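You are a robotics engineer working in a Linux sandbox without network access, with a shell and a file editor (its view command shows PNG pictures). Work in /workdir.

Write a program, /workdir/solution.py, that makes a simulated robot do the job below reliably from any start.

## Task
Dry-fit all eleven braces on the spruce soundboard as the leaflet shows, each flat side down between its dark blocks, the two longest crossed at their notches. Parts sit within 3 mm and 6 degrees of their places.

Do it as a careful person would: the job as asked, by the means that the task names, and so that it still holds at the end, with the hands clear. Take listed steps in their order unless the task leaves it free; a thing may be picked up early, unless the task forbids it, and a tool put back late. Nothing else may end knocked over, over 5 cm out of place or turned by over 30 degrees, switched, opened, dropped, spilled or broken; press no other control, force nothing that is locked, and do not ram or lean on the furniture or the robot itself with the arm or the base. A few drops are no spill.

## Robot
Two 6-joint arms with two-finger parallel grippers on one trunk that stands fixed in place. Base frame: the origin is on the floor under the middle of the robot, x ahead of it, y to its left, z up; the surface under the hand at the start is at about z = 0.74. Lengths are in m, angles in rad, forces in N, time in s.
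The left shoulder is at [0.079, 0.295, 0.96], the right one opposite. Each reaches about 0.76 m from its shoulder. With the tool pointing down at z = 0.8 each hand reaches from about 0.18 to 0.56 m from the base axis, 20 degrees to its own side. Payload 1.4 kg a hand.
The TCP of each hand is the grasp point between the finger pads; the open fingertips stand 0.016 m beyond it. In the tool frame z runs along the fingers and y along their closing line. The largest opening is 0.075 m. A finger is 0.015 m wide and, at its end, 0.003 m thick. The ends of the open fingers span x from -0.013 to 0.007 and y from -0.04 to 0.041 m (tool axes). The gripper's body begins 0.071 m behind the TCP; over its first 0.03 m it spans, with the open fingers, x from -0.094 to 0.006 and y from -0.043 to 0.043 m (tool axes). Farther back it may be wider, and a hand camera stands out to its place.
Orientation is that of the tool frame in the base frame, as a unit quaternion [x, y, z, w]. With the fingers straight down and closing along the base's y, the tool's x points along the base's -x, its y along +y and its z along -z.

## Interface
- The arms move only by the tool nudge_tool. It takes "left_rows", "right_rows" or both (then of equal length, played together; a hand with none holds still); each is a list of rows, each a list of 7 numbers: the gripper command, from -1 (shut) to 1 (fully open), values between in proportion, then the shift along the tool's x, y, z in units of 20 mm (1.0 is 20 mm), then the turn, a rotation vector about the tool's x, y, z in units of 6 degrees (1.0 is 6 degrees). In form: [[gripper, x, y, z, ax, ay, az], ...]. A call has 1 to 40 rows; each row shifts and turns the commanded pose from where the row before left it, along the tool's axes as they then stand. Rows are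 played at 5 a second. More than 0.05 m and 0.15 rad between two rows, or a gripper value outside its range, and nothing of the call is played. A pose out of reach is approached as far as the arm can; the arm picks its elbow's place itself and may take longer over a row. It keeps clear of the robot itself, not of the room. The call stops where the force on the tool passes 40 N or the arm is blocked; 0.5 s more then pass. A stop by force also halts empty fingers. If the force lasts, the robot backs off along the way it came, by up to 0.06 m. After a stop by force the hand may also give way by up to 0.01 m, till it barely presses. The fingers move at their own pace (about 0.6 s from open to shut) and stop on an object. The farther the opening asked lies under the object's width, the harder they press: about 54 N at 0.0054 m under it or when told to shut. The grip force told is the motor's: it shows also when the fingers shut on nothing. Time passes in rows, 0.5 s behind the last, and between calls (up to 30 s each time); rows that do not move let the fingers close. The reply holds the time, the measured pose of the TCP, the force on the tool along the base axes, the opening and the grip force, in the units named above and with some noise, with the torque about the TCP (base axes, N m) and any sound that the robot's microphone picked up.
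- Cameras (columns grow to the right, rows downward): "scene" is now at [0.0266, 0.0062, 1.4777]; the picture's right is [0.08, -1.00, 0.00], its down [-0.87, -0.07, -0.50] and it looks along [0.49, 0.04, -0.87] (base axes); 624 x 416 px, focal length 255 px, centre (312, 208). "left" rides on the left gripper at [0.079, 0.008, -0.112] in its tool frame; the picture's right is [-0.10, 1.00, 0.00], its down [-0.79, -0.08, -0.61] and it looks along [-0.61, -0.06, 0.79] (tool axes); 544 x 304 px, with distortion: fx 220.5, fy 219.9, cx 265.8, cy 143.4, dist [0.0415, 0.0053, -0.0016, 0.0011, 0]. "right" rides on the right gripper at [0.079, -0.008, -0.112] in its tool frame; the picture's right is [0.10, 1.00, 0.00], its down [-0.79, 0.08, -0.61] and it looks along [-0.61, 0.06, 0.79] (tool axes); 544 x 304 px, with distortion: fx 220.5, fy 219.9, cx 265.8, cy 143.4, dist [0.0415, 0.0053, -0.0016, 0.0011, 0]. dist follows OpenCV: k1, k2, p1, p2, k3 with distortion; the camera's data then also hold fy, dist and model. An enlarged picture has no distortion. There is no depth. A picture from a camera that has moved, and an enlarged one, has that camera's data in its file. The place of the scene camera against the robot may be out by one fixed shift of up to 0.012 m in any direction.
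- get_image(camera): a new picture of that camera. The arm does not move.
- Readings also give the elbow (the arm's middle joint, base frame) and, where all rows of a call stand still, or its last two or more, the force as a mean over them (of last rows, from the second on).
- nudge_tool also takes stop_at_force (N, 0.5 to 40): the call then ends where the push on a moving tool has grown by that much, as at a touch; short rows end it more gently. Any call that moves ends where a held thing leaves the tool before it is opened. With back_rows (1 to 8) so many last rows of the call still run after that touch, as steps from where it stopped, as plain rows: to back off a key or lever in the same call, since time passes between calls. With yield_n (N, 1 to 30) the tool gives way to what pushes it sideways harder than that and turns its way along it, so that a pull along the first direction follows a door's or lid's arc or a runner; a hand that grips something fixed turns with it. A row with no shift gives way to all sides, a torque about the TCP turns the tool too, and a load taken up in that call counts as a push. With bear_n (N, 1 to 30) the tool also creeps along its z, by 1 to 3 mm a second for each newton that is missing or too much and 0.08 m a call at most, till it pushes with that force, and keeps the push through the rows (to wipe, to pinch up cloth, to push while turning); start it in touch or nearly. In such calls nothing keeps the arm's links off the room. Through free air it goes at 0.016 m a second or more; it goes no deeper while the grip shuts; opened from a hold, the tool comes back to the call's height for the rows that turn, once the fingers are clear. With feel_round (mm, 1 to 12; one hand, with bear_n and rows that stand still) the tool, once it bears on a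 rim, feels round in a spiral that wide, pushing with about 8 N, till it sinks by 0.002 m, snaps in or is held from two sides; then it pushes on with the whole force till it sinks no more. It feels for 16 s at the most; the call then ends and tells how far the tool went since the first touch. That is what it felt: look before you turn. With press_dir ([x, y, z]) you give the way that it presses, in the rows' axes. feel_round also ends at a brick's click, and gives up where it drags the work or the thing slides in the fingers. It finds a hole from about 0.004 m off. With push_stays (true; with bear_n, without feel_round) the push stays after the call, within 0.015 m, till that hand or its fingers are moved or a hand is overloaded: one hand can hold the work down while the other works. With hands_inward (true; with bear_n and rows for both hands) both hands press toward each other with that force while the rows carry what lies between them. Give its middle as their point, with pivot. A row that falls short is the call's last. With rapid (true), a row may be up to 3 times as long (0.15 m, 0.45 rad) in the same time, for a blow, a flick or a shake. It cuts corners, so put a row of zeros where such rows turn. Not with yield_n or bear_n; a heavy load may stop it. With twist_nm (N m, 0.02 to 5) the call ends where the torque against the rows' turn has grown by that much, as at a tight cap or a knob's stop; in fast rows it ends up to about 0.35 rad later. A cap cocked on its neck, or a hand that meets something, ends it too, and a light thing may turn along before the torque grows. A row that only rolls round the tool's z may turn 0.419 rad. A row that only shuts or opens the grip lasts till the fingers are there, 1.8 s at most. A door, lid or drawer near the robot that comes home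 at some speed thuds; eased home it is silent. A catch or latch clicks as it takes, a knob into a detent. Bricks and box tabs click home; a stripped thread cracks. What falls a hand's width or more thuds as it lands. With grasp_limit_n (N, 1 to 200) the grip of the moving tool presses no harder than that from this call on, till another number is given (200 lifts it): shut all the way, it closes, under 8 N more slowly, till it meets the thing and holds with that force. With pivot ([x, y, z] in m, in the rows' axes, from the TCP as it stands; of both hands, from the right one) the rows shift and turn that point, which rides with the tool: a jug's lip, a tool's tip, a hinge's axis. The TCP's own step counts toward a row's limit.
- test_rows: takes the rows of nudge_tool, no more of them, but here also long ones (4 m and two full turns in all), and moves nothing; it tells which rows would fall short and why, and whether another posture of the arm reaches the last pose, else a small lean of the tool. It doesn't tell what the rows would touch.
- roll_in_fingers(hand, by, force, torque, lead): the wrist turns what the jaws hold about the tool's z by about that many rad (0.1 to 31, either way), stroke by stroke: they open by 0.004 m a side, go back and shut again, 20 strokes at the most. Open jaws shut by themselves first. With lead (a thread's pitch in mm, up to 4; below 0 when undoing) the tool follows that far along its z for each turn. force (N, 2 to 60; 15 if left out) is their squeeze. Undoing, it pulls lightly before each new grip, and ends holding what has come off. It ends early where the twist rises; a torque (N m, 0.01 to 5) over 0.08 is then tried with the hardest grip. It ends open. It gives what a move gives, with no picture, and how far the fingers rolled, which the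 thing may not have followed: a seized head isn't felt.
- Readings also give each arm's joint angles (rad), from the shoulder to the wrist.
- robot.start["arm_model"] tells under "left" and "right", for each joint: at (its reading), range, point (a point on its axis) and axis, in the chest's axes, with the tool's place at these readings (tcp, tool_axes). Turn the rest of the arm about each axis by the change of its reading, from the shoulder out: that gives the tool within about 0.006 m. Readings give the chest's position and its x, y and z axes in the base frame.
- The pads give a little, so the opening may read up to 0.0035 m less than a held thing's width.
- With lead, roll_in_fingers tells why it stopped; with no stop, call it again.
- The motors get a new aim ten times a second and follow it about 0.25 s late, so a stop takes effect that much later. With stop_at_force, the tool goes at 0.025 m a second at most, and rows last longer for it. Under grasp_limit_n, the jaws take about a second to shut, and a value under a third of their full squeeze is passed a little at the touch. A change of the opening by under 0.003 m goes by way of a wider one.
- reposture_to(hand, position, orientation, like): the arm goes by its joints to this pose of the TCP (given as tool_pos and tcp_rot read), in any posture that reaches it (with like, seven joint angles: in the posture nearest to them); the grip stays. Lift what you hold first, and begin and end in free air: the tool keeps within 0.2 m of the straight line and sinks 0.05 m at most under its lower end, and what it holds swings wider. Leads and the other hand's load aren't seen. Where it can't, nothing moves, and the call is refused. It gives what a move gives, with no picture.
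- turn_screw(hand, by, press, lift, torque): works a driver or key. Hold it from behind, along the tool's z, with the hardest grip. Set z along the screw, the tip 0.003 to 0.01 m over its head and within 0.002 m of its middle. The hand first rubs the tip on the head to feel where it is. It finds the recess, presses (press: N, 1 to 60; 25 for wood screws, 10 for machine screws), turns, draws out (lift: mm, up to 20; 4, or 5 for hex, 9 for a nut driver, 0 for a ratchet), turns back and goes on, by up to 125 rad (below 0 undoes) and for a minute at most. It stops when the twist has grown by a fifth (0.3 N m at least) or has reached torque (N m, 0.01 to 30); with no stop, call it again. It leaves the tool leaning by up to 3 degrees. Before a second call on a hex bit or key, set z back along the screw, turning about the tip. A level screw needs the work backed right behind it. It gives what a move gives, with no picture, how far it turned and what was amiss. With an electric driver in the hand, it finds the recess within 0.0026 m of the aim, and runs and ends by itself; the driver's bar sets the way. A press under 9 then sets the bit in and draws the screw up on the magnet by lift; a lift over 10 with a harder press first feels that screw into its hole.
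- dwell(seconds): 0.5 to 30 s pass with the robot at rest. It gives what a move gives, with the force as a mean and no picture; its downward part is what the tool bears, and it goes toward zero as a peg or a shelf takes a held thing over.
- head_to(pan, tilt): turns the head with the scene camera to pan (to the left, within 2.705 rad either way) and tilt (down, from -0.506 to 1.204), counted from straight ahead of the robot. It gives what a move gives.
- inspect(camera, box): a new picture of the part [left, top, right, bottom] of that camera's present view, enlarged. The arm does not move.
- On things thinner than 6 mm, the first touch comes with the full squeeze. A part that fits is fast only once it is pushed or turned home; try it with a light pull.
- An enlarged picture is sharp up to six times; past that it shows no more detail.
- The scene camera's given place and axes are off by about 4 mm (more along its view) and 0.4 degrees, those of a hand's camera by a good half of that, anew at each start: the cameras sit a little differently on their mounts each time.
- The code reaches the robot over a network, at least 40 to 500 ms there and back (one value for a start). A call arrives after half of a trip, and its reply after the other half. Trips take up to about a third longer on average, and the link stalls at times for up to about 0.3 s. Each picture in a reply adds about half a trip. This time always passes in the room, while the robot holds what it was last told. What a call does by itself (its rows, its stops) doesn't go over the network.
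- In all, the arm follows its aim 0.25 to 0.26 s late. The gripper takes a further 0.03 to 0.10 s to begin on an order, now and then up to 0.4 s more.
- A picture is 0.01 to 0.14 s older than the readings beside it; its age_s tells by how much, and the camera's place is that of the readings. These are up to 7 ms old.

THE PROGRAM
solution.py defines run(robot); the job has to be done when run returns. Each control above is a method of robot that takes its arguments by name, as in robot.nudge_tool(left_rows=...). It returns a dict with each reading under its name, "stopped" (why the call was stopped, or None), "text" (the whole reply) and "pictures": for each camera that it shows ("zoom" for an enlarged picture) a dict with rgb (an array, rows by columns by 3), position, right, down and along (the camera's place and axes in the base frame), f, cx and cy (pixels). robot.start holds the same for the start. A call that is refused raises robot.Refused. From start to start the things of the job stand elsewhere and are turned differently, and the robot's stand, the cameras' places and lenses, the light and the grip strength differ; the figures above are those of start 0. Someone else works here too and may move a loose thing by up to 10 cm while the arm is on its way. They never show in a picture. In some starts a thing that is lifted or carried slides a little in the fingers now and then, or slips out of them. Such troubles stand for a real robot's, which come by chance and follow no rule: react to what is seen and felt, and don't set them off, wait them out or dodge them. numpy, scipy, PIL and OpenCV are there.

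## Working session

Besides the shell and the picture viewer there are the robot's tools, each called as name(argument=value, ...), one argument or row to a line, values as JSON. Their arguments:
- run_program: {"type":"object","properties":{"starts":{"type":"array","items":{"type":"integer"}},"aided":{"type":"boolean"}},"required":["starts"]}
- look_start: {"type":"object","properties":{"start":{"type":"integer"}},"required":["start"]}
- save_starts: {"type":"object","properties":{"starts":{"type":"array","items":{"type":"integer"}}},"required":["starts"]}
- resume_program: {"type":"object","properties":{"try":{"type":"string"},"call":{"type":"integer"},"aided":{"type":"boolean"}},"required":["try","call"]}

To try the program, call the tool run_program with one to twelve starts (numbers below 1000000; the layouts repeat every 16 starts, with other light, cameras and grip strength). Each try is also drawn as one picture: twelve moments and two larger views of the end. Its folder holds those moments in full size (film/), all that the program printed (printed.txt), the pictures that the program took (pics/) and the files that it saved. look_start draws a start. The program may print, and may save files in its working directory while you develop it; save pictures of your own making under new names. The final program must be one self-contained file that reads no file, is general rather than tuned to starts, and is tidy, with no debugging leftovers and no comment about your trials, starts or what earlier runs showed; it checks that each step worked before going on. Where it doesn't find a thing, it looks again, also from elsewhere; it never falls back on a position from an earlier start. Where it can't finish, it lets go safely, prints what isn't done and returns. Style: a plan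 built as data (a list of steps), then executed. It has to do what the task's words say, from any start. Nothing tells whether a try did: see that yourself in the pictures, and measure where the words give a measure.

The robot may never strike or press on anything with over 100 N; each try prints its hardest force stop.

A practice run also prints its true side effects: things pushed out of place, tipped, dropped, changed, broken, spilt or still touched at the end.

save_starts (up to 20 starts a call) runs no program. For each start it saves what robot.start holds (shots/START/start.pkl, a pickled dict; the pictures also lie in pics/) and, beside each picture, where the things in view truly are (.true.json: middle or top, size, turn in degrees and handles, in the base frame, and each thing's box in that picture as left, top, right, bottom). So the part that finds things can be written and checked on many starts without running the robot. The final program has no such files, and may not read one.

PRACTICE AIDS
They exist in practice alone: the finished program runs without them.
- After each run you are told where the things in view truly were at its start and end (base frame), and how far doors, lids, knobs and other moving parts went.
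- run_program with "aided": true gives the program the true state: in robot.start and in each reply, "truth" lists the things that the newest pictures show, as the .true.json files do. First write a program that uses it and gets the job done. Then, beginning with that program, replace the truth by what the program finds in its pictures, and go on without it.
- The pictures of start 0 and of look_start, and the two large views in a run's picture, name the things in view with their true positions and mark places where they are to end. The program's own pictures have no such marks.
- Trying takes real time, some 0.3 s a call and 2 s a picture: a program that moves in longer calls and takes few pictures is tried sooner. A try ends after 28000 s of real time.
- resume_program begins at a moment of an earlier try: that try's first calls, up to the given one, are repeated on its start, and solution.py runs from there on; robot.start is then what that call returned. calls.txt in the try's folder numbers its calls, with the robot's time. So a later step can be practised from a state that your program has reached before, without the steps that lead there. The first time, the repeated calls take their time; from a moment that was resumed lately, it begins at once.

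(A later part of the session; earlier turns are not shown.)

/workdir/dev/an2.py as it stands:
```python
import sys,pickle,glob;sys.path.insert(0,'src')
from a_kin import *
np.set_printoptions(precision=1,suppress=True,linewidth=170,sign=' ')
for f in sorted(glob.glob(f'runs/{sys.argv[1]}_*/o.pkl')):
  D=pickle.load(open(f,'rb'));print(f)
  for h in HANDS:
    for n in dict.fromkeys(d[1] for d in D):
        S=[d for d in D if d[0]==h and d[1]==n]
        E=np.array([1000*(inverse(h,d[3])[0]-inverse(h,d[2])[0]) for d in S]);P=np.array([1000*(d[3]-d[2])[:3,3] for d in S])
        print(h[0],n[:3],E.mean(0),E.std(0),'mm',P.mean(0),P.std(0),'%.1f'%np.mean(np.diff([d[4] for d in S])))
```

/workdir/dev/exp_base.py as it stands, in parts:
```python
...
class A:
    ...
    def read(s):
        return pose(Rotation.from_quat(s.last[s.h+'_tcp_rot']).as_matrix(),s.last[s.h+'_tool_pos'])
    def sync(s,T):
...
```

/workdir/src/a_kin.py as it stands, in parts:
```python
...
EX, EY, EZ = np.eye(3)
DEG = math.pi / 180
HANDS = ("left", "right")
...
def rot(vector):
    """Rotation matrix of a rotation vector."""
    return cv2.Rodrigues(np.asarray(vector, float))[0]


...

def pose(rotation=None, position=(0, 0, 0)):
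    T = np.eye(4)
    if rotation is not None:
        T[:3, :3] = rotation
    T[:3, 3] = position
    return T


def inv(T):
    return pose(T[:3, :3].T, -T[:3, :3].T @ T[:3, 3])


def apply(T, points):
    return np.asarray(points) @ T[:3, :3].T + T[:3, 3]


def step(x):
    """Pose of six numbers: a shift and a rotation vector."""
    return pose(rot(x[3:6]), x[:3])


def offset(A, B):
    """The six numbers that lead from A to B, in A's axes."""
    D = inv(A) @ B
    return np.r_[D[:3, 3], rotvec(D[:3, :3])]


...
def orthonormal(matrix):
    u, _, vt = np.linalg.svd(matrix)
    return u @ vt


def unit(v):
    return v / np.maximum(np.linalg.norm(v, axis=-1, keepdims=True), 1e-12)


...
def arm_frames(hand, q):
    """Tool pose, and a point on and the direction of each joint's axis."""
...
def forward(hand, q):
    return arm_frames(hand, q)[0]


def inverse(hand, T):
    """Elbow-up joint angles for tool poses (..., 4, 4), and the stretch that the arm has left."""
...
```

run_program(
  starts=[4],
  aided=true,
)

```text
start 4: the program ran to its end; ended at 1079 s after 500 calls; force stops 0; side effects: none; picture: runs/007_start4/film.png
truly, at the start (base frame, m): long cross brace middle [0.44, 0.281, 0.758], turned -4.0 degrees; thick shoulder bar middle [0.495, 0.325, 0.758], turned -4.0 degrees; short finger brace middle [0.342, 0.321, 0.756], turned 163.0 degrees; short tone bar middle [0.281, 0.428, 0.746], turned 68.0 degrees; long finger brace middle [0.437, 0.378, 0.756], turned -4.0 degrees; long finger brace middle [0.34, 0.399, 0.756], turned 97.0 degrees; short cross brace middle [0.45, -0.289, 0.758], turned 0.0 degrees; long tone bar middle [0.512, -0.337, 0.757], turned 0.0 degrees; short finger brace middle [0.383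, -0.327, 0.756], turned -150.0 degrees; medium tone bar middle [0.585, -0.432, 0.755], turned -73.0 degrees; flat neck graft middle [0.354, -0.446, 0.744], turned -177.0 degrees; spruce soundboard middle [0.455, 0.0, 0.752], turned -90.0 degrees; grey brace board middle [0.443, 0.329, 0.747], turned -94.0 degrees; black brace board middle [0.45, -0.337, 0.747], turned -90.0 degrees
truly, at the end (base frame, m): long cross brace middle [0.44, 0.281, 0.758], turned -4.0 degrees; thick shoulder bar middle [0.495, 0.325, 0.758], turned -4.0 degrees; short finger brace middle [0.342, 0.321, 0.756], turned 163.0 degrees; short tone bar middle [0.281, 0.428, 0.746], turned 68.0 degrees; long finger brace middle [0.34, 0.399, 0.756], turned 97.0 degrees; short cross brace middle [0.45, -0.289, 0.758], turned 0.0 degrees; long tone bar middle [0.512, -0.337, 0.757], turned 0.0 degrees; short finger brace middle [0.383, -0.327, 0.756], turned -150.0 degrees; medium tone bar middle [0.585, -0.432, 0.755], turned -73.0 degrees; flat neck graft middle [0.354, -0.446, 0.744], turned -177.0 degrees; spruce soundboard middle [0.454, 0.0, 0.752], turned -90.0 degrees; black brace board middle [0.45, -0.337, 0.747], turned -90.0 degrees; grey brace board middle [0.443, 0.329, 0.747], turned -94.0 degrees
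```

```bash
cd /workdir && python3 dev/an2.py 007; python3 -c "import matplotlib" ; python3 - <<'E'
import sys,pickle;sys.path.insert(0,'src')
from a_kin import *
Z,G=pickle.load(open('runs/007_start4/z.pkl','rb'))
ims=[cv2.resize(z[1]['rgb'],(624,352)) for z in Z]
a=np.hstack(ims);b=np.hstack([G[0][1]['rgb'],G[2][1]['rgb'],G[3][1]['rgb']]);c=np.hstack([G[1][2]['rgb'],G[2][2]['rgb'],G[3][2]['rgb']])
cv2.imwrite('dev/a.png',np.vstack([a,b,c])[...,::-1])
E
```

```text
runs/007_start4/o.pkl
l a2 [ 0.7  1.   2.  -0.7 -1.7  0.2] [ 1.   2.3  4.   3.   1.8  1.2] mm [-0.4  0.3 -0.9] [ 0.5  0.4  1.1] 8.7
l b2 [-0.1  1.2  2.9 -0.5  0.7  0.2] [ 0.7  1.6  5.1  4.1  1.   2. ] mm [-0.7  0.5 -1.2] [ 0.5  0.4  1.2] 8.7
l c2 [ 0.3  0.3  1.2  0.1 -0.5 -0.7] [ 0.9  2.1  2.6  2.2  1.5  1.7] mm [-0.3  0.3 -0.4] [ 0.4  0.4  0.6] 8.7
l a3 [ 0.4  0.1  3.3 -3.2 -0.2  1. ] [ 0.9  1.6  1.7  3.8  2.   1. ] mm [-0.1  0.2 -0.9] [ 0.4  0.4  0.8] 8.7
l b3 [-2.   6.8 -0.5 -2.6  1.1  1.4] [ 0.7  2.   6.3  4.7  0.8  2. ] mm [-0.6 -0.6 -2.9] [ 0.6  0.5  1.2] 8.7
l c3 [  1.1  10.8 -10.    2.1   0.1  -2.3] [ 1.7  3.   7.3  3.7  1.5  2. ] mm [ 1.1  0.1 -2.5] [ 1.3  0.4  1.5] 8.7
r a2 [ 0.6  3.4  5.7 -2.5  0.6  0.3] [ 0.8  3.5  5.6  3.6  1.3  1.6] mm [-1.4 -0.2 -3.3] [ 0.8  0.5  2. ] 8.7
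r b2 [ 0.4  2.5  0.8  1.  -0.8  0.1] [ 1.1  2.   4.7  4.3  1.5  1.2] mm [-0.8 -0.3 -1.5] [ 0.6  0.4  1.3] 8.7
r c2 [ 0.3  1.7  0.5  0.4  0.2 -0. ] [ 0.9  2.9  6.3  2.8  0.9  1.6] mm [-0.5  0.  -1. ] [ 1.2  0.6  2.4] 8.7
r a3 [ 1.6 -1.5  9.6 -6.  -0.3 -0.3] [  0.7   4.8  10.9   8.    1.4   1.4] mm [-1.1  0.4 -1.7] [ 0.8  0.5  1.9] 8.7
r b3 [  2.8  -5.1  26.9 -19.1  -1.3  -3.4] [ 0.9  3.9  8.7  5.3  1.   1. ] mm [-2.1  0.7 -4.4] [ 0.7  0.5  2. ] 8.7
r c3 [  2.6  -5.2  32.3 -24.8  -0.5  -4. ] [ 1.1  2.4  7.4  4.6  1.1  1.6] mm [-2.2  0.7 -5.7] [ 0.9  0.7  1.9] 8.7Traceback (most recent call last):
  File "<string>", line 1, in <module>
    import matplotlib
ModuleNotFoundError: No module named 'matplotlib'
```

View /workdir/dev/a.png

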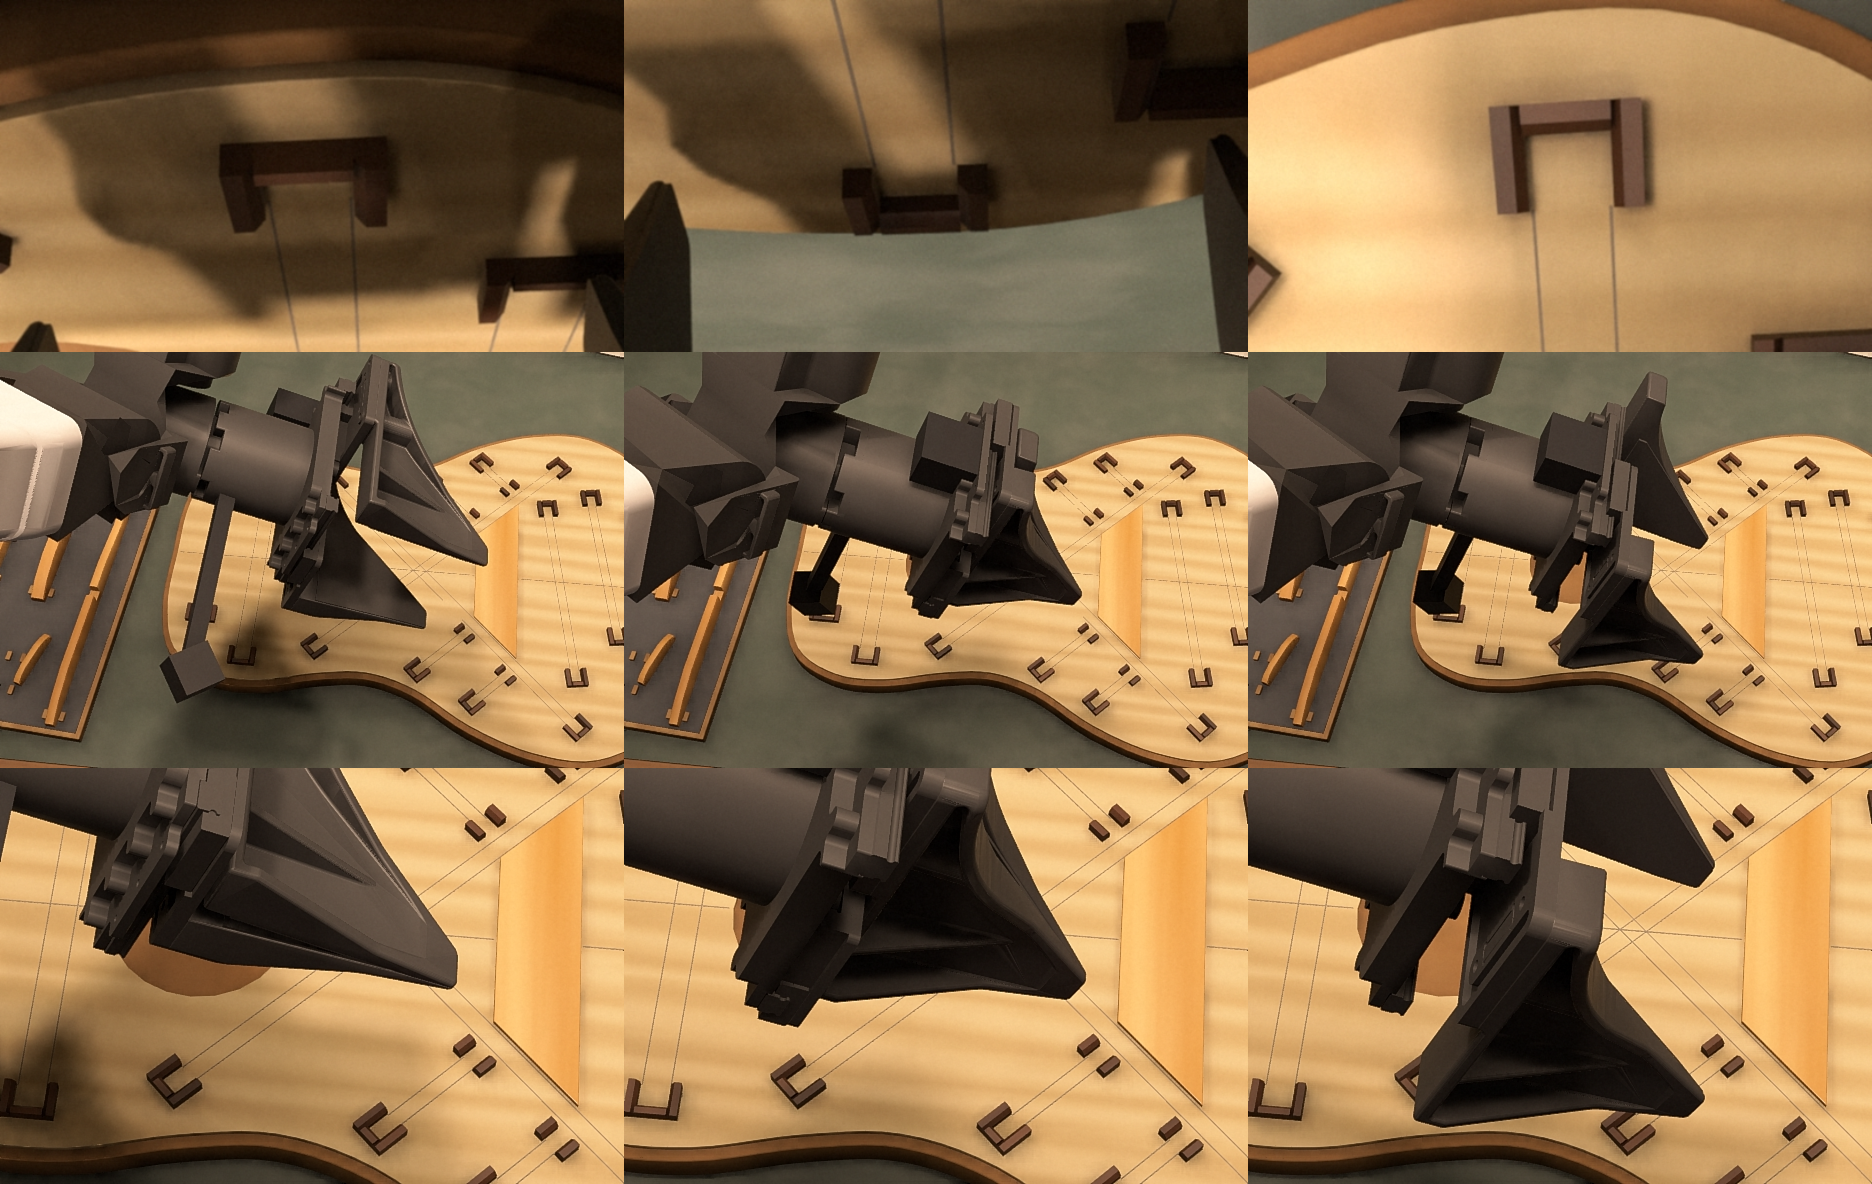

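```bash
cd /workdir && cat > src/b_fit.py <<'E'

# ---------------------------------------------------------------- fitting shapes to pictures

class Body:
    """Something with a pose, and what is known of that pose beforehand (in its own axes)."""

    def __init__(self, T, spread=None, information=None, start=None):
        self.prior = T.copy()
        self.T = T.copy() if start is None else start.copy()
        self.free = spread is not None or information is not None
        self.information = information if spread is None else np.diag(1 / np.square(spread))
        self.covariance = None


class View:
    """An undistorted picture; its camera sits at mount on the body carrier."""

    def __init__(self, picture, carrier, mount=None):
        self.rgb = np.asarray(picture["rgb"]).astype(np.float32)
        self.f = picture["f"]
        self.centre = np.array([picture["cx"], picture["cy"]]) - 0.5
        self.carrier = carrier
        self.mount = np.eye(4) if mount is None else mount
        self.hidden = np.zeros(self.rgb.shape[:2], np.uint8)

    @property
    def T(self):
        return self.carrier.T @ self.mount

    def project(self, points):
        X = apply(inv(self.T), points)
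        return self.f * X[..., :2] / np.maximum(X[..., 2:], 1e-3) + self.centre, X[..., 2]

    def rays(self, pixels):
        xy = (np.asarray(pixels, float) - self.centre) / self.f
        return np.concatenate([xy, np.ones_like(xy[..., :1])], -1) @ self.T[:3, :3].T

    def on_level(self, pixels, z):
        rays, eye = self.rays(pixels), self.T[:3, 3]
        return eye + rays * (z - eye[2]) / rays[..., 2:]

    def inside(self, pixels, margin=0.0):
        size = np.array(self.rgb.shape[1::-1]) - 1
        return ((pixels >= margin) & (pixels <= size - margin)).all(-1)

    def sample(self, pixels, image=None):
        pixels = pixels.astype(np.float32)
        return cv2.remap(self.rgb if image is None else image, pixels[..., 0], pixels[..., 1],
                         cv2.INTER_LINEAR, borderMode=cv2.BORDER_REPLICATE)

    def paint(self, solids, grow=0):
        """Mask of convex solids, each given by its corners."""
        mask = np.zeros(self.rgb.shape[:2], np.uint8)
        to_camera, near = inv(self.T), 0.012
        for corners in solids:
            X = apply(to_camera, corners)
            front, back = X[X[:, 2] >= near], X[X[:, 2] < near]
            if not len(front):
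                continue
            if len(back):
                part = (near - front[:, None, 2:]) / (back[None, :, 2:] - front[:, None, 2:])
                front = np.vstack([front, (front[:, None] + part * (back - front[:, None])).reshape(-1, 3)])
            pixels = self.f * front[:, :2] / front[:, 2:] + self.centre
            cv2.fillConvexPoly(mask, cv2.convexHull(np.round(pixels * 4).astype(np.int32)), 1, shift=2)
        return grown(mask, grow)


def grown(mask, by):
    if by < 1:
        return mask
    return cv2.dilate(mask, cv2.getStructuringElement(cv2.MORPH_ELLIPSE, (2 * int(by) + 1,) * 2))


def lookup(mask, pixels):
    columns = np.clip(np.round(pixels[..., 0]), 0, mask.shape[1] - 1).astype(int)
    rows = np.clip(np.round(pixels[..., 1]), 0, mask.shape[0] - 1).astype(int)
    return mask[rows, columns]


def prism_edges(profile, width, spacing):
    """Points along the edges of an (x, z) profile drawn out along y: place, direction, both face normals."""
    corners = np.array([[x, 0.0, z] for x, z in profile])
    sides = np.roll(corners, -1, 0) - corners
    normals = np.cross(EY, unit(sides))
    edges = []

    def add(a, b, one, other):
        length = np.linalg.norm(b - a)
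        count = max(int(round(length / spacing)), min(4, int(round(length / 0.0016))), 1)
        for part in (np.arange(count) + 0.75) / (count + 0.5):
            edges.append([a + part * (b - a), (b - a) / length, one, other])

    for i, corner in enumerate(corners):
        for side in (-EY, EY):
            add(corner + side * width / 2, corner + sides[i] + side * width / 2, normals[i], side)
        if normals[i] @ normals[i - 1] < 0.9 and sides[i] @ normals[i - 1] < 0:
            add(corner - EY * width / 2, corner + EY * width / 2, normals[i], normals[i - 1])
    return np.array(edges)


def prism_corners(profile, width):
    return np.array([[x, y * width / 2, z] for x, z in profile for y in (-1, 1)])


def moved_edges(T, edges):
    out = edges @ T[:3, :3].T
    out[:, 0] += T[:3, 3]
    return out


class Sighting:
    """The edges of one shape in one view. The shape says what its edges look like."""
    CHOICES = 3

    def __init__(self, view, shape, body, hidden=None, weight=1.0):
        self.view, self.shape, self.body, self.weight = view, shape, body, weight
        self.hidden = view.hidden if hidden is None else hidden | view.hidden
        self.points = np.zeros((0, 3))
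        self.miss = np.zeros(0)

    def visible(self):
        """Edge points that should show: index, pixel, outward normal, and whether on the outline."""
        view, T = self.view, self.body.T
        P, D, one, other = moved_edges(T, self.shape.edges).transpose(1, 0, 2)
        to_eye = view.T[:3, 3] - P
        faces = ((one * to_eye).sum(1) > 0).astype(int) + ((other * to_eye).sum(1) > 0)
        pixels, depth = view.project(P)
        index = np.flatnonzero((faces > 0) & (depth > 0.02) & view.inside(pixels, 3))
        pixels, outline = pixels[index], faces[index] == 1
        across = np.cross(D[index], to_eye[index])
        across *= np.where((across * (one + other)[index]).sum(1) < 0, -1, 1)[:, None]
        normals = unit((across @ view.T[:3, :3])[:, :2])
        own = view.paint([apply(T, solid) for solid in self.shape.solids])
        keep = ~outline | (lookup(own, pixels + 1.8 * normals) + lookup(own, pixels + 3 * normals) == 0)
        for along in (-2, 0, 2):
            keep &= lookup(self.hidden, pixels + along * normals) == 0
        return index[keep], pixels[keep], normals[keep], outline[keep]

    def search(self, reach):
        """Finds, across each edge point, the likeliest edges within reach (pixels)."""
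        self.index, pixels, self.normals, self.outline = self.visible()
        self.points = self.shape.edges[self.index, 0]
        if not len(pixels):
            return
        along = np.arange(-math.ceil(reach) - 2, math.ceil(reach) + 2.1, 0.5)
        tangents = self.normals[:, ::-1] * [1, -1]
        lines = pixels[:, None] + along[:, None] * self.normals[:, None]
        colours = sum(self.view.sample(lines + k * tangents[:, None]) for k in self.shape.SMEAR)
        strength = self.shape.edge_strength(colours / len(self.shape.SMEAR), self.outline)
        before, middle, after = strength[:, :-2], strength[:, 1:-1], strength[:, 2:]
        peaks = np.where((middle >= before) & (middle > after), middle, 0)
        best = np.argsort(-peaks, 1)[:, :self.CHOICES]
        before, middle, after, peaks = (np.take_along_axis(a, best, 1) for a in (before, middle, after, peaks))
        fine = np.clip(0.5 * (before - after) / np.minimum(before - 2 * middle + after, -1e-6), -0.5, 0.5)
        self.found = (pixels * self.normals).sum(1)[:, None] + along[4] + 0.5 * (best + fine)
        self.trust = np.clip(peaks, 0, 1) * np.sqrt(np.maximum(peaks, 0) / np.maximum(peaks[:, :1], 1e-6))

    def equations(self, scale):
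        """Misses in pixels, their weights, the points in the world and the misses' gradients there."""
        X = apply(self.body.T, self.points)
        pixels, depth = self.view.project(X)
        misses = (pixels * self.normals).sum(1)[:, None] - self.found
        weights = self.trust / (1 + (misses / scale) ** 2) ** 2
        rows, best = np.arange(len(X)), weights.argmax(1)
        self.miss = np.where(self.trust[rows, best] > 0.2, misses[rows, best], np.inf)
        slant = -((pixels - self.view.centre) * self.normals).sum(1, keepdims=True)
        gradient = np.hstack([self.view.f * self.normals, slant]) / depth[:, None]
        return misses[rows, best], weights[rows, best] * self.weight, X, gradient @ self.view.T[:3, :3].T

    def hits(self, within=1.0):
        return np.abs(self.miss) < within


def fit(sightings, reaches):
    """Moves the free bodies till the shapes' edges lie on the edges in the pictures."""
    bodies = [b for s in sightings for b in (s.body, s.view.carrier) if b.free]
    bodies = list(dict.fromkeys(bodies))
    place = {b: slice(6 * i, 6 * i + 6) for i, b in enumerate(bodies)}
    size = 6 * len(bodies)
    for reach in reaches:
        for s in sightings:
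            s.search(reach)
        for scale in (0.7 * reach, 0.5 * reach, 0.4 * reach):
            H, g = np.zeros((size, size)), np.zeros(size)
            for b in bodies:
                H[place[b], place[b]] += b.information
                g[place[b]] += b.information @ offset(b.T, b.prior)
            for s in sightings:
                if not len(s.points):
                    s.miss = np.zeros(0)
                    continue
                miss, weight, X, gradient = s.equations(scale)
                J = np.zeros((len(X), size))
                for b, sign in ((s.body, 1), (s.view.carrier, -1)):
                    if b.free:
                        local = gradient @ b.T[:3, :3]
                        J[:, place[b]] += sign * np.hstack([local, np.cross(apply(inv(b.T), X), local)])
                weight = weight / max(1.0, scale) ** 2
                H += J.T @ (J * weight[:, None])
                g -= J.T @ (weight * miss)
            change = np.linalg.solve(H, g)
            for b in bodies:
                b.T = b.T @ step(change[place[b]])
    covariance = np.linalg.inv(H)
    for b in bodies:
        b.covariance = covariance[place[b], place[b]]

E
cat > dev/boardfit.py <<'E'
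import sys,pickle
exec(open('src/a_kin.py').read());exec(open('src/b_fit.py').read())
np.set_printoptions(precision=2,suppress=True,linewidth=170,sign=' ')
# slot: x,y,angle(deg),L,W, closed ends (-,+)
r=.5**.5;cy=.0073
def fing(a,L,s): return [s*r*(a+.005+L/2),cy-r*a+r*(.005+L/2),45 if s>0 else 135,L,.006]
SL=np.array([[-.036*r,cy-.036*r,45,.308,.008],[.027*r,cy-.027*r,135,.29,.008],[0,.1893,0,.124,.015],[0,.149,0,.196,.012],[-.0095,-.1148,8,.17,.007],[.0192,-.1525,8,.144,.007],[.0179,-.189,8,.106,.007],
 fing(.07,.062,1),fing(.07,.062,-1),fing(.12,.047,1),fing(.12,.047,-1)])
G=np.array([.0007,.0045,.005,.0017,.0025,.011,.004,.012,0]) # clearance, thick, height, chx, chz, side len inside, pair from, pair to, side overhang
def blocks(SL,G):
    c,t,h,cx,cz,ls,p0,p1,ov=G
    prof=[(0,0),(t,0),(t,h),(cx,h),(0,h-cz)];out=[]
    for i,(x,y,a,L,W) in enumerate(SL):
        S=pose(rot(a*DEG*EZ),[x,y,0])
        for e in(-1,1):
            if i>=7 and e<0: lo,hi=L/2-p1,L/2-p0
            else:
                lo,hi=L/2-ls,L/2+c+t+ov
                out.append((S@pose(rot((e<0)*math.pi*EZ),[e*(L/2+c),0,0]),prof,W+2*c))
            for s in(-1,1): out.append((S@pose(rot(s*math.pi/2*EZ),[e*(lo+hi)/2,s*(W/2+c),0]),prof,hi-lo))
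    return out
class Board:
    SMEAR=(0,)
    def __init__(s,SL,G):
        B=blocks(SL,G);s.solids=[apply(T,prism_corners(p,w)) for T,p,w in B]
        E=[moved_edges(T,prism_edges(p,w,.002)) for T,p,w in B];s.edges=np.vstack(E)
        # barycentric link to corners
        I=[];C=np.vstack(s.solids)
        for k,e in enumerate(E):
            c=s.solids[k]
            for P,D,_,_ in e:
                d=np.linalg.norm(np.cross(c-P,D),axis=1);a,b=np.argsort(d)[:2]
                I.append((10*k+a,10*k+b,np.linalg.norm(P-c[a])/np.linalg.norm(c[b]-c[a])))
        s.link=np.array(I)
    def edge_strength(s,col,outline):
        g=col[...,1];d=g[:,4:-2]-g[:,2:-4];din=g[:,:-6];do=g[:,6:]
        return d/(0.12*(g.max(1,keepdims=True)+10))*(din<.75*do)
def pts(b,SL,G):
    C=np.vstack([apply(T,prism_corners(p,w)) for T,p,w in blocks(SL,G)]);l=b.link
    return C[l[:,0].astype(int)]*(1-l[:,2:])+C[l[:,1].astype(int)]*l[:,2:]
def camT(p): return pose(orthonormal(np.array([p['right'],p['down'],p['along']]).T),p['position'])
def undist(p):
    if 'dist' not in p: return p
    K=np.array([[p['f'],0,p['cx']],[0,p['fy'],p['cy']],[0,0,1]]);K2=K.copy();K2[0,0]=K2[1,1]=226
    return dict(rgb=cv2.remap(p['rgb'],*cv2.initUndistortRectifyMap(K,p['dist'],None,K2,(544,304),cv2.CV_32FC1),cv2.INTER_CUBIC),f=226,cx=p['cx']+.5,cy=p['cy']+.5)
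def coarse(v,b,BT,hand=True):
    g=v.rgb[...,1];cl=cv2.morphologyEx(g,cv2.MORPH_CLOSE,np.ones((15,15)) if hand else np.ones((41,41)))
    dark=((g<.55*cl)&(cl>50)&(v.rgb[...,0]>1.25*g)).astype('f4');dark[v.hidden>0]=0
    dark=cv2.GaussianBlur(dark,(0,0),2.5)-cv2.GaussianBlur(dark,(0,0),10 if hand else 30)
    dark[0]=dark[-1]=0;dark[:,0]=dark[:,-1]=0
    X=apply(inv(v.carrier.T)@BT,np.array([s.mean(0) for s in b.solids]));rng=np.random.default_rng(0);M=inv(v.mount)
    sg=np.array([.008]*3+[.05]*3) if hand else np.array([.008]*3+[.008]*3)
    xs=rng.normal(size=(6000,6))*sg
    for it in range(7):
        Y=np.einsum('knj,kji->kni',X[None]-xs[:,None,:3],Rotation.from_rotvec(xs[:,3:]).as_matrix());Y=apply(M,Y)
        sc=(lookup(dark,v.f*Y[...,:2]/np.maximum(Y[...,2:],1e-3)+v.centre)).sum(1)-.05*((xs/sg)**2).sum(1)
        best=xs[np.argsort(-sc)[:30]];xs=np.vstack([best,np.repeat(best,40,0)+rng.normal(size=(1200,6))*sg*.35*.65**it])
    v.carrier.T=v.carrier.T@step(best[0])
def draw(S,k=2):
    im=cv2.resize(S[0].view.rgb.astype('u1'),None,fx=k,fy=k,interpolation=cv2.INTER_CUBIC)
    for s in S:
        px=s.view.project(apply(s.body.T,s.points))[0]
        for p,m in zip(px,s.miss): cv2.circle(im,tuple(np.round((p+.5)*k-.5).astype(int).tolist()),1,(0,255,0) if abs(m)<1 else (255,0,0),-1)
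    return im[...,::-1]
if __name__=='__main__':
    b=Board(SL,G);ALL={}
    for s,f,B in((0,'005_start0/cal',[.405,.05]),(4,'005_start4/cal',[.455,0]),(12,'005_start12/cal',[.505,-.05]),(104,'007_start4/hy',[.455,0])):
        D=pickle.load(open(f'runs/{f}.pkl','rb'));BT=Body(pose(None,B+[.76]))
        L=[('scene',None,None,p) for p in D.get('scene',[])]+D['obs'];ALL[s]=[]
        mask={h:grown((np.percentile([undist(o[3])['rgb'][...,0] for o in pickle.load(open(f'runs/005_start{s%100}/cal.pkl','rb'))['obs'] if o[0]==h],90,axis=0)<110).astype('u1'),2) for h in HANDS}
        for h,cmd,r,p in L:
            if h=='scene': v=View(p,Body(camT(p),[.01]*3+[.008]*3))
            else:
                T=pose(Rotation.from_quat(r[h+'_tcp_rot']).as_matrix(),r[h+'_tool_pos'])
                v=View(undist(p),Body(T,[.02]*3+[.08]*3),inv(T)@camT(p));v.hidden=mask[h]
            coarse(v,b,BT.T,h!='scene');S=Sighting(v,b,BT);fit([S],[5,3,2,2])
            ALL[s].append((h,cmd,r,camT(p),S))
        print(s,[(int(a[4].hits().sum()),int(100*a[4].hits().mean()) if len(a[4].miss) else 0) for a in ALL[s][::6]])
    pickle.dump(ALL,open('dev/all.pkl','wb'))
    cv2.imwrite('dev/a.png',np.vstack([draw([ALL[4][2][4]])[:,:1088],draw([ALL[4][10][4]])]))
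E
time python3 dev/boardfit.py
```

```text
0 [(354, 41), (324, 55), (663, 57), (1047, 60), (569, 55), (361, 61), (437, 51), (377, 56), (253, 52), (1024, 64), (933, 60), (281, 52), (425, 59), (540, 50), (687, 64), (504, 57), (764, 56), (729, 62), (1057, 66), (574, 66), (750, 60), (1121, 64), (806, 60), (741, 64), (665, 59), (1129, 66)]
4 [(265, 35), (522, 57), (599, 59), (543, 59), (382, 54), (925, 59), (788, 56), (902, 65), (620, 59), (425, 59), (321, 53), (600, 56), (735, 56), (801, 56), (834, 61), (531, 52), (792, 62), (476, 62), (898, 63), (849, 62), (679, 59), (655, 61), (1185, 60), (811, 60), (1001, 65), (704, 59)]
12 [(304, 41), (860, 61), (327, 63), (362, 53), (642, 59), (1035, 67), (550, 61), (327, 60), (795, 63), (671, 56), (582, 63), (831, 64), (1108, 67), (860, 59), (857, 59), (752, 56), (598, 62), (1232, 67), (730, 62), (798, 56), (560, 59), (725, 66), (341, 59), (923, 64), (1090, 65), (710, 64)]
104 [(375, 51), (392, 52), (438, 55), (440, 54), (405, 50), (375, 50), (376, 51), (373, 53), (371, 53), (369, 54), (394, 56), (399, 54), (425, 52), (445, 54), (434, 54), (558, 58), (538, 57), (524, 56), (528, 56), (522, 56), (516, 56), (531, 56), (562, 57), (572, 57), (555, 56), (555, 56), (539, 56), (508, 54), (549, 59), (525, 57)]
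real	2m18.044s
user	2m9.098s
sys	0m10.363s
```

View /workdir/dev/a.png

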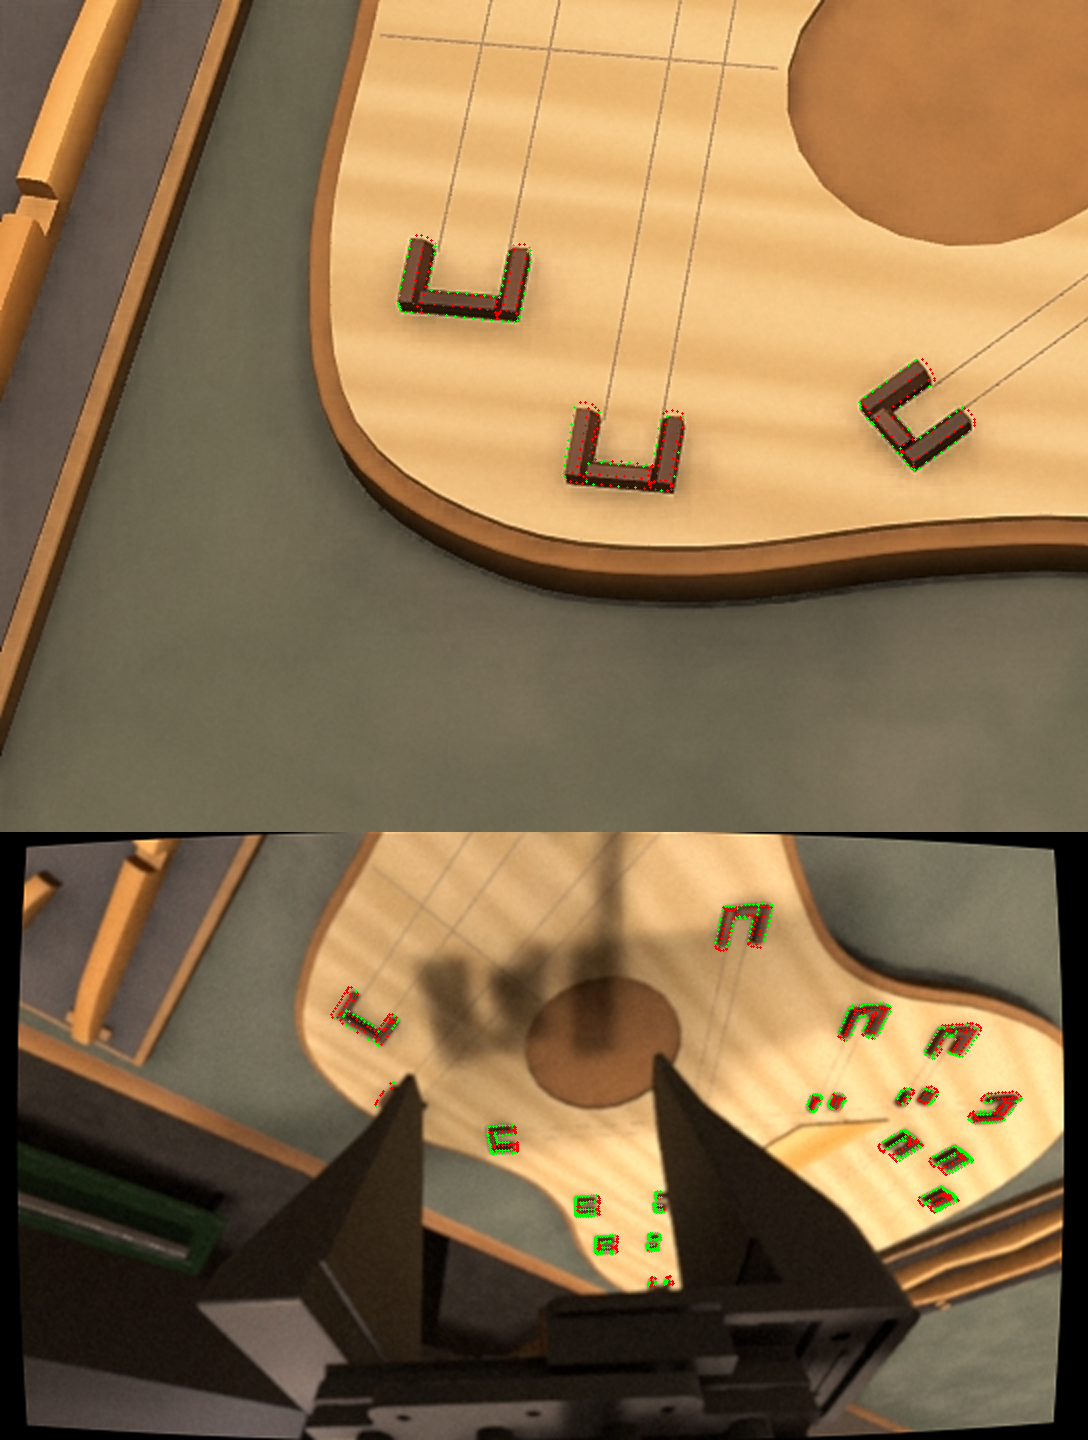

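```bash
cd /workdir && sed -i 's/index = np.flatnonzero((faces > 0) & (depth > 0.02) & view.inside(pixels, 3))/shown = faces > 0 if self.shape.CREASES else faces == 1\n        index = np.flatnonzero(shown \& (depth > 0.02) \& view.inside(pixels, 3))/' src/b_fit.py && sed -i 's/    SMEAR=(0,)/    SMEAR=(0,);CREASES=False/' dev/boardfit.py && cat > dev/ba.py <<'E'
__name__='x'
exec(open('dev/boardfit.py').read())
import __main__
__name__='__main__'
for c in(Body,View,Sighting,Board): c.__module__='__main__'
ALL=pickle.load(open('dev/all.pkl','rb'))
Z,_=pickle.load(open('runs/007_start4/z.pkl','rb'))
b=Board(SL,G)
Ss=[(a[4],a[0]+str(s)) for s in(0,4,12) for i,a in enumerate(ALL[s]) if i<6 or i%2==0]
BT=Body(pose(None,[.455,0,.76]))
for c,z,r in Z[2:]:
    v=View(undist(c),Body(camT(c),[.02]*3+[.08]*3));coarse(v,b,BT.T);S=Sighting(v,b,BT);fit([S],[5,3,2])
    v=View(z,Body(v.T,[.0005]*3+[.01]*3));S=Sighting(v,b,BT,weight=10);fit([S],[10,5,3]);Ss.append((S,'left4'));print(S.hits().mean())
cams=sorted({c for _,c in Ss})
def un(x):
    S=SL.copy();S[:,:2]+=x[:22].reshape(11,2)*1e-3;S[:,2]+=x[22:33];S[:,3]+=x[33:44]*1e-3;S[:,4]+=x[44:55]*1e-3
    return S,G+x[55:64]*1e-3
x=np.zeros(64+len(cams))
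for it in range(8):
    b=Board(*un(x));P0=pts(b,*un(x));dP=np.stack([(pts(b,*un(x+.01*e))-P0)/.01 for e in np.eye(len(x))],-1)
    H=np.eye(len(x))*.3;g=-.3*x;res=[]
    for S,c in Ss:
        S.shape=b;rc=[4,3,3,2,2,2,2,2][it];fit([S],[rc])
        if S.hits().sum()<40 or S.hits(2).mean()<.5: continue
        m,w,X,gr=S.equations(rc*.6)
        if 'scene' in c: w=w*5
        Jp=np.hstack([gr,np.cross(X-X.mean(0),gr)]);Jg=np.einsum('ni,nik->nk',gr,dP[S.index]);k=64+cams.index(c);Jg[:,k]=1;m=m+x[k]
        A=np.linalg.solve(Jp.T@(Jp*w[:,None]),(Jp*w[:,None]).T);Jg=Jg-Jp@(A@Jg);m=m-Jp@(A@m)
        H+=Jg.T@(Jg*w[:,None]);g-=Jg.T@(w*m);res.append((np.median(abs(m)),S.hits().mean()))
    # gauge: lengths of cross braces etc, neck graft centred
    for idx in ([33,34,36,37],[4,6],[5,7],[14,16,18,20]):
        e=np.zeros(len(x));e[idx]=1;H+=1e5*np.outer(e,e);g-=1e5*e*(e@x)
    x+=np.linalg.solve(H,g);print(len(res),np.mean(res,0))
S2,G2=un(x);print(S2*[1e3,1e3,1,1e3,1e3]);print(G2*1e3);print(dict(zip(cams,x[64:].round(2).tolist())))
pickle.dump((S2,G2),open('dev/geom.pkl','wb'))
E
time python3 dev/ba.py
```

```text
0.6024096385542169
244 [ 0.46  0.8 ]
243 [ 0.16  0.96]
243 [ 0.14  0.98]
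243 [ 0.14  0.99]
243 [ 0.14  0.99]
243 [ 0.14  0.99]
243 [ 0.14  0.99]
243 [ 0.14  0.99]
[[ -25.55  -17.08   44.97  308.23    6.61]
 [  19.17  -10.74  135.02  290.17    6.61]
 [   0.01  189.25    0.03  123.61   13.68]
 [  -0.01  149.05    0.02  195.9    10.64]
 [  -8.05 -113.04    7.97  169.69    5.61]
 [  20.06 -150.21    7.97  143.54    5.62]
 [  19.06 -186.35    7.97  105.37    5.63]
 [  74.87  -16.16   44.97   62.21    5.11]
 [ -74.87  -16.15  135.03   62.18    5.12]
 [ 104.35  -56.29   44.96   47.12    5.12]
 [-104.35  -56.25  135.02   47.12    5.11]]
[ 1.16  4.64  4.79  1.6   1.91  9.5   3.47 12.59 -0.1 ]
{'left0': -0.33, 'left12': -0.19, 'left4': -0.33, 'right0': -0.15, 'right12': -0.22, 'right4': -0.22, 'scene0': -0.14, 'scene12': -0.1, 'scene4': -0.16}
real	0m23.049s
user	0m38.457s
sys	0m1.710s
```

```bash
cd /workdir && cat > dev/pnp.py <<'E'
__name__='x'
exec(open('dev/boardfit.py').read())
__name__='__main__'
ALL=pickle.load(open('dev/all.pkl','rb'));S2,G2=pickle.load(open('dev/geom.pkl','rb'))
G2=G2+np.array([.15,-.3,-.1,0,0,-.15,.15,-.15,0])*1e-3
b=Board(S2,G2);out={}
for s,L in ALL.items():
    for h,cmd,r,C,S in L:
        S.shape=b;fit([S],[4,3,2,2])
        out.setdefault((s,h),[]).append((cmd,r,C,S.view.T,S.view.carrier.covariance,int(S.hits().sum()),S.hits().mean() if len(S.miss) else 0))
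pickle.dump(out,open('dev/pnp.pkl','wb'))
E
python3 dev/pnp.py; cat > dev/kin.py <<'E'
import pickle
exec(open('src/a_kin.py').read())
from scipy.optimize import least_squares
np.set_printoptions(precision=1,suppress=True,linewidth=170,sign=' ')
out=pickle.load(open('dev/pnp.pkl','rb'))
def load(h,q):
    T,P,A=arm_frames(h,q)
    coms=[(P[1]+P[2])/2,(P[2]+P[3])/2,P[4],P[4],apply(T,[-.04,0,-.09])];m=[1.47,.98,.47,.4,.7]
    return np.array([sum(mm*9.81*np.cross(c-P[j],-EZ)@A[j] for c,mm in list(zip(coms,m))[max(j-1,0):]) for j in range(6)])
for (s,h),L in out.items():
    if h=='scene':
        print(s,h,np.mean([offset(l[2],l[3]) for l in L],0)*1e3,np.std([offset(l[2],l[3]) for l in L],0)*1e3);continue
    if s>100: continue
    L=[l for l in L if l[5]>200 and l[6]>.9]
    Ts=[pose(Rotation.from_quat(l[1][h+'_tcp_rot']).as_matrix(),l[1][h+'_tool_pos']) for l in L]
    M0=inv(Ts[0])@L[0][2];M=M0@step(np.mean([offset(M0,inv(T)@l[2]) for T,l in zip(Ts,L)],0))
    Q=np.array([inverse(h,l[2]@inv(M))[0] for l in L]);Qc=np.array([inverse(h,l[0])[0] for l in L]);tau=np.array([load(h,q) for q in Q])
    raw=np.array([offset(l[2]@inv(M),l[3]@inv(M)) for l in L])*1e3
    print(s,h,len(L),'raw',raw.mean(0),raw.std(0))
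    def res(x,use):
        x=x*use
        return np.array([offset(l[3]@inv(M),step(x[:6])@forward(h,q+x[6:12]+x[12:18]*t+x[18:24]*np.tanh((qc-q)/.004)+x[30:36]*np.tanh(t/.03)+x[36:42]*np.sin(q)+x[42:48]*np.cos(q))@step(x[24:30])) for q,qc,t,l in zip(Q,Qc,tau,L)])
    for name,blocks in(('off',[0,1,4]),('sag',[0,1,2,4]),('lash',[0,1,2,3,4,5]),('sin',[0,1,2,3,4,5,6,7])):
        use=np.isin(np.arange(48)//6,blocks)
        pr=np.repeat([.003,.05,.02,.01,.003,.01,.02,.02],6)
        x=least_squares(lambda x:np.r_[(res(x,use)/([3e-4]*3+[1.5e-3]*3)).ravel(),x/pr],np.zeros(48),max_nfev=5).x
        print('  ',name,res(x,use).std(0)*1e3)
        if name in('lash','sin'): print('     ',*[str(x[6*k:6*k+6]*1e3) for k in blocks])
E
python3 dev/kin.py
```

```text
0 scene [-7.4  7.5  6.9 -2.6 -3.9  3.7] [ 0.8  0.5  0.3  0.6  1.1  0.2]
0 left 74 raw [ -3.2  -2.    2.3 -10.8  -0.9 -53.9] [  2.7   1.2   1.8   9.2  22.2   3.5]
   off [ 0.8  0.7  0.5  2.4  2.4  2.7]
   sag [ 0.8  0.6  0.5  2.2  1.7  2.6]
   lash [ 0.5  0.4  0.4  1.9  1.2  1.6]
      [ 16.4   3.2  -2.3   2.6 -19.3  -4.7] [ 0.2  6.1  8.8 -4.6 14.4 56.8] [ 0.   0.8 -1.3  4.6 15.5  0.8] [-3.8 -0.7  0.2 -0.8 -1.  -1. ] [-3.8 -0.9  1.7 -1.  -0.8 -0.2] [ 0.   0.2  0.4  1.9 -0.6  6.3]
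   sin [ 0.5  0.4  0.4  1.8  1.2  1.5]
      [ 15.2   3.4  -2.1   2.4 -18.9  -4.3] [ -1.1   2.7   3.9 -17.   10.1  56.6] [ 0.   0.7 -0.4  9.2 -1.4  0.4] [-3.8 -0.7 -0.  -0.8 -1.  -0.9] [-3.8 -0.9  1.9 -0.9 -1.1 -0.2] [ 0.   0.1  0.2  1.4 -0.7  3.1] [-2.6  7.  -5.5 15.2 -9.5  0.3] [ 0.   5.5 -4.4  4.2  4.9 -0. ]
0 right 73 raw [  4.2  -2.1  -2.1  -1.1   3.4 -74.7] [  1.7   1.3   1.3  11.    9.1   5.3]
   off [ 0.9  0.9  0.5  2.6  2.3  3.1]
   sag [ 0.9  0.8  0.5  1.7  1.4  2.9]
   lash [ 0.3  0.3  0.3  1.3  1.   0.8]
      [ 16.3  -3.8  -5.   -4.3 -13.5   4.6] [-3.5  1.1  3.6 14.8 11.7 72.7] [ 0.   0.6 -0.4  4.3  6.8  0.4] [-3.8 -0.7 -0.1 -0.5 -1.2 -0.8] [ 3.3  2.3 -4.8 -2.2 -5.8 -0.4] [-0.   0.   0.1  1.9  0.3  3. ]
   sin [ 0.3  0.3  0.2  1.1  0.9  0.8]
      [ 16.4  -3.3  -5.1  -3.8 -13.8   4.7] [-9.  -3.9 11.6  5.9 17.8 72.7] [-0.   2.6 -3.  13.3 19.7  0.3] [-3.9 -0.7 -0.2 -0.6 -1.3 -0.9] [ 3.4  2.3 -4.5 -2.5 -5.8 -0.4] [-0.  -0.2  0.5  1.3  0.1  3. ] [  4.3 -16.    2.6  13.7   5.    0.4] [ 3.7 -5.4 -4.5 -1.  -6.8 -0. ]
4 scene [-7.5  3.   3.1 -3.4 -5.9  2.9] [ 0.8  1.   0.4  1.1  1.1  0.3]
4 left 73 raw [  0.   -1.2   3.    6.8  -2.8 -40.6] [  2.    2.5   1.    6.4  11.4   2.8]
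   off [ 0.9  0.7  0.4  1.9  2.2  2.7]
   sag [ 0.9  0.7  0.4  1.7  1.5  2.6]
   lash [ 0.3  0.3  0.3  1.2  1.2  0.9]
      [ 3.2  6.7 -1.3  4.  -5.3 -0.5] [  7.1   2.6  -5.    1.4 -20.6  34.7] [ 0.   0.3  0.3  4.5  1.4  0.4] [-3.5 -0.7 -0.2 -0.3 -1.4 -0.8] [-0.9 -0.4  3.6  2.3 -5.6 -0.1] [-0.   0.1 -0.2  1.   1.1  2.6]
   sin [ 0.2  0.2  0.2  1.   1.1  0.7]
      [ 4.1  6.2 -2.3  3.2 -6.4 -0.8] [ 22.2  -7.5  -9.8  -8.2 -28.3  34.8] [-0.   1.1  0.9  7.8 -1.2  0.6] [-3.6 -0.7 -0.2 -0.3 -1.4 -0.7] [-0.8 -0.4  4.1  2.2 -5.8 -0.1] [ 0.  -0.3 -0.4  0.5  0.7  5.1] [ 9.2  4.2 -2.9 15.6 -3.2  0.3] [-12.7   0.8  -7.7   6.7   8.2   0.4]
4 right 75 raw [ -0.6   4.8   0.1  22.9 -15.3  37.2] [  1.4   2.1   1.6  24.1  34.    6.9]
   off [ 0.9  0.8  0.4  2.   2.7  2.7]
   sag [ 0.9  0.8  0.3  1.4  1.5  2.6]
   lash [ 0.4  0.5  0.2  1.1  1.1  1.3]
      [  4.2   0.1  -1.7  -0.  -14.    1.3] [  3.7   3.7  -1.2 -30.9 -31.4 -46.9] [ 0.   0.7 -0.7  4.6  8.7  0.4] [-4.3 -0.6 -0.1 -0.6 -0.5 -1.1] [ 0.5  1.8  1.1 -3.  -5.4  0.1] [-0.   0.1 -0.   0.9  1.6  2.8]
   sin [ 0.3  0.4  0.2  1.   1.   1.1]
      [  5.3   1.6  -4.1   1.1 -14.7   1.7] [ 11.5  -2.5  -4.7 -24.1 -30.2 -46.8] [ 0.   1.7 -1.2  5.9 15.4  0.2] [-4.5 -0.5 -0.2 -0.5 -0.6 -1.2] [ 0.4  1.9  0.9 -3.  -5.2  0.1] [ 0.  -0.1 -0.2  1.   1.6  1.7] [-2.3 -5.3  5.   1.4  4.2  0.4] [-8.7 -5.9 -3.4 -2.1 -1.9  0.2]
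12 scene [ 4.5  0.6  3.8 -1.4  4.4 -4.4] [ 0.8  0.7  0.2  0.9  0.9  0.2]
12 left 74 raw [ 2.5  5.6 -4.5 -1.2 17.2 40.1] [  3.8   3.    2.2  23.6  16.   11.5]
   off [ 0.9  1.   0.5  2.1  2.7  2.8]
   sag [ 0.9  0.9  0.5  1.6  1.6  2.6]
   lash [ 0.4  0.4  0.3  1.3  1.2  1.4]
      [14.9  2.  -3.7  2.9 -7.7 -4.3] [  6.5  -9.    4.   35.7  -8.  -42.3] [-0.   1.  -0.2  5.3 11.2  0.6] [-4.7 -0.9  0.1 -0.5 -1.9 -0.9] [ 0.3  0.7 -6.4 -1.3 -5.7  0.1] [ 0.  -0.4  0.2  1.5 -0.2  4.9]
   sin [ 0.4  0.4  0.3  1.3  1.2  1.3]
      [15.   2.5 -4.1  3.1 -8.1 -4.3] [ -4.4 -16.1   6.3  25.7  -6.3 -42.4] [  0.    1.6  -1.    9.6 -15.7   0.6] [-4.8 -0.8  0.  -0.4 -1.9 -0.9] [ 0.2  0.7 -6.3 -1.4 -6.3  0.1] [ 0.  -0.6  0.3  1.3 -0.2  4.8] [ -6.3   2.4  -0.2  13.  -13.2   0.2] [ 9.1  0.4 -7.1  2.8 -2.2  0.5]
12 right 74 raw [  4.3  -0.4  -2.   11.8  -6.7 -26.6] [  1.4   1.3   1.1   9.6  12.9   3.1]
   off [ 0.7  0.9  0.6  2.   2.1  2.6]
   sag [ 0.7  0.9  0.5  1.7  1.5  2.5]
   lash [ 0.3  0.3  0.4  1.2  0.9  0.9]
      [  9.9   3.   -2.8   0.8 -12.6   3.1] [  3.    3.4   0.8  -0.7 -18.   20.1] [-0.   0.5 -0.4  4.4  8.3  0.3] [-3.4 -0.8 -0.1 -0.5 -1.6 -0.8] [ 3.7 -0.6 -2.6 -1.  -1.9 -0. ] [-0.   0.1  0.   1.   0.8  3. ]
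   sin [ 0.3  0.3  0.3  1.1  0.9  0.8]
      [ 10.    3.3  -4.5   1.4 -12.7   3.2] [ -5.4   2.8  -7.4  -1.1 -16.3  20. ] [-0.   1.3 -0.7  8.3  7.4  0.4] [-3.6 -0.9 -0.2 -0.5 -1.7 -0.8] [ 3.8 -0.7 -2.5 -0.8 -2.  -0. ] [-0.   0.1 -0.3  0.6  0.8  3. ] [ 4.9 -2.9  5.3  9.   0.1 -0.1] [ 7.7 -8.  -5.9  0.2 -2.1 -0.2]
```

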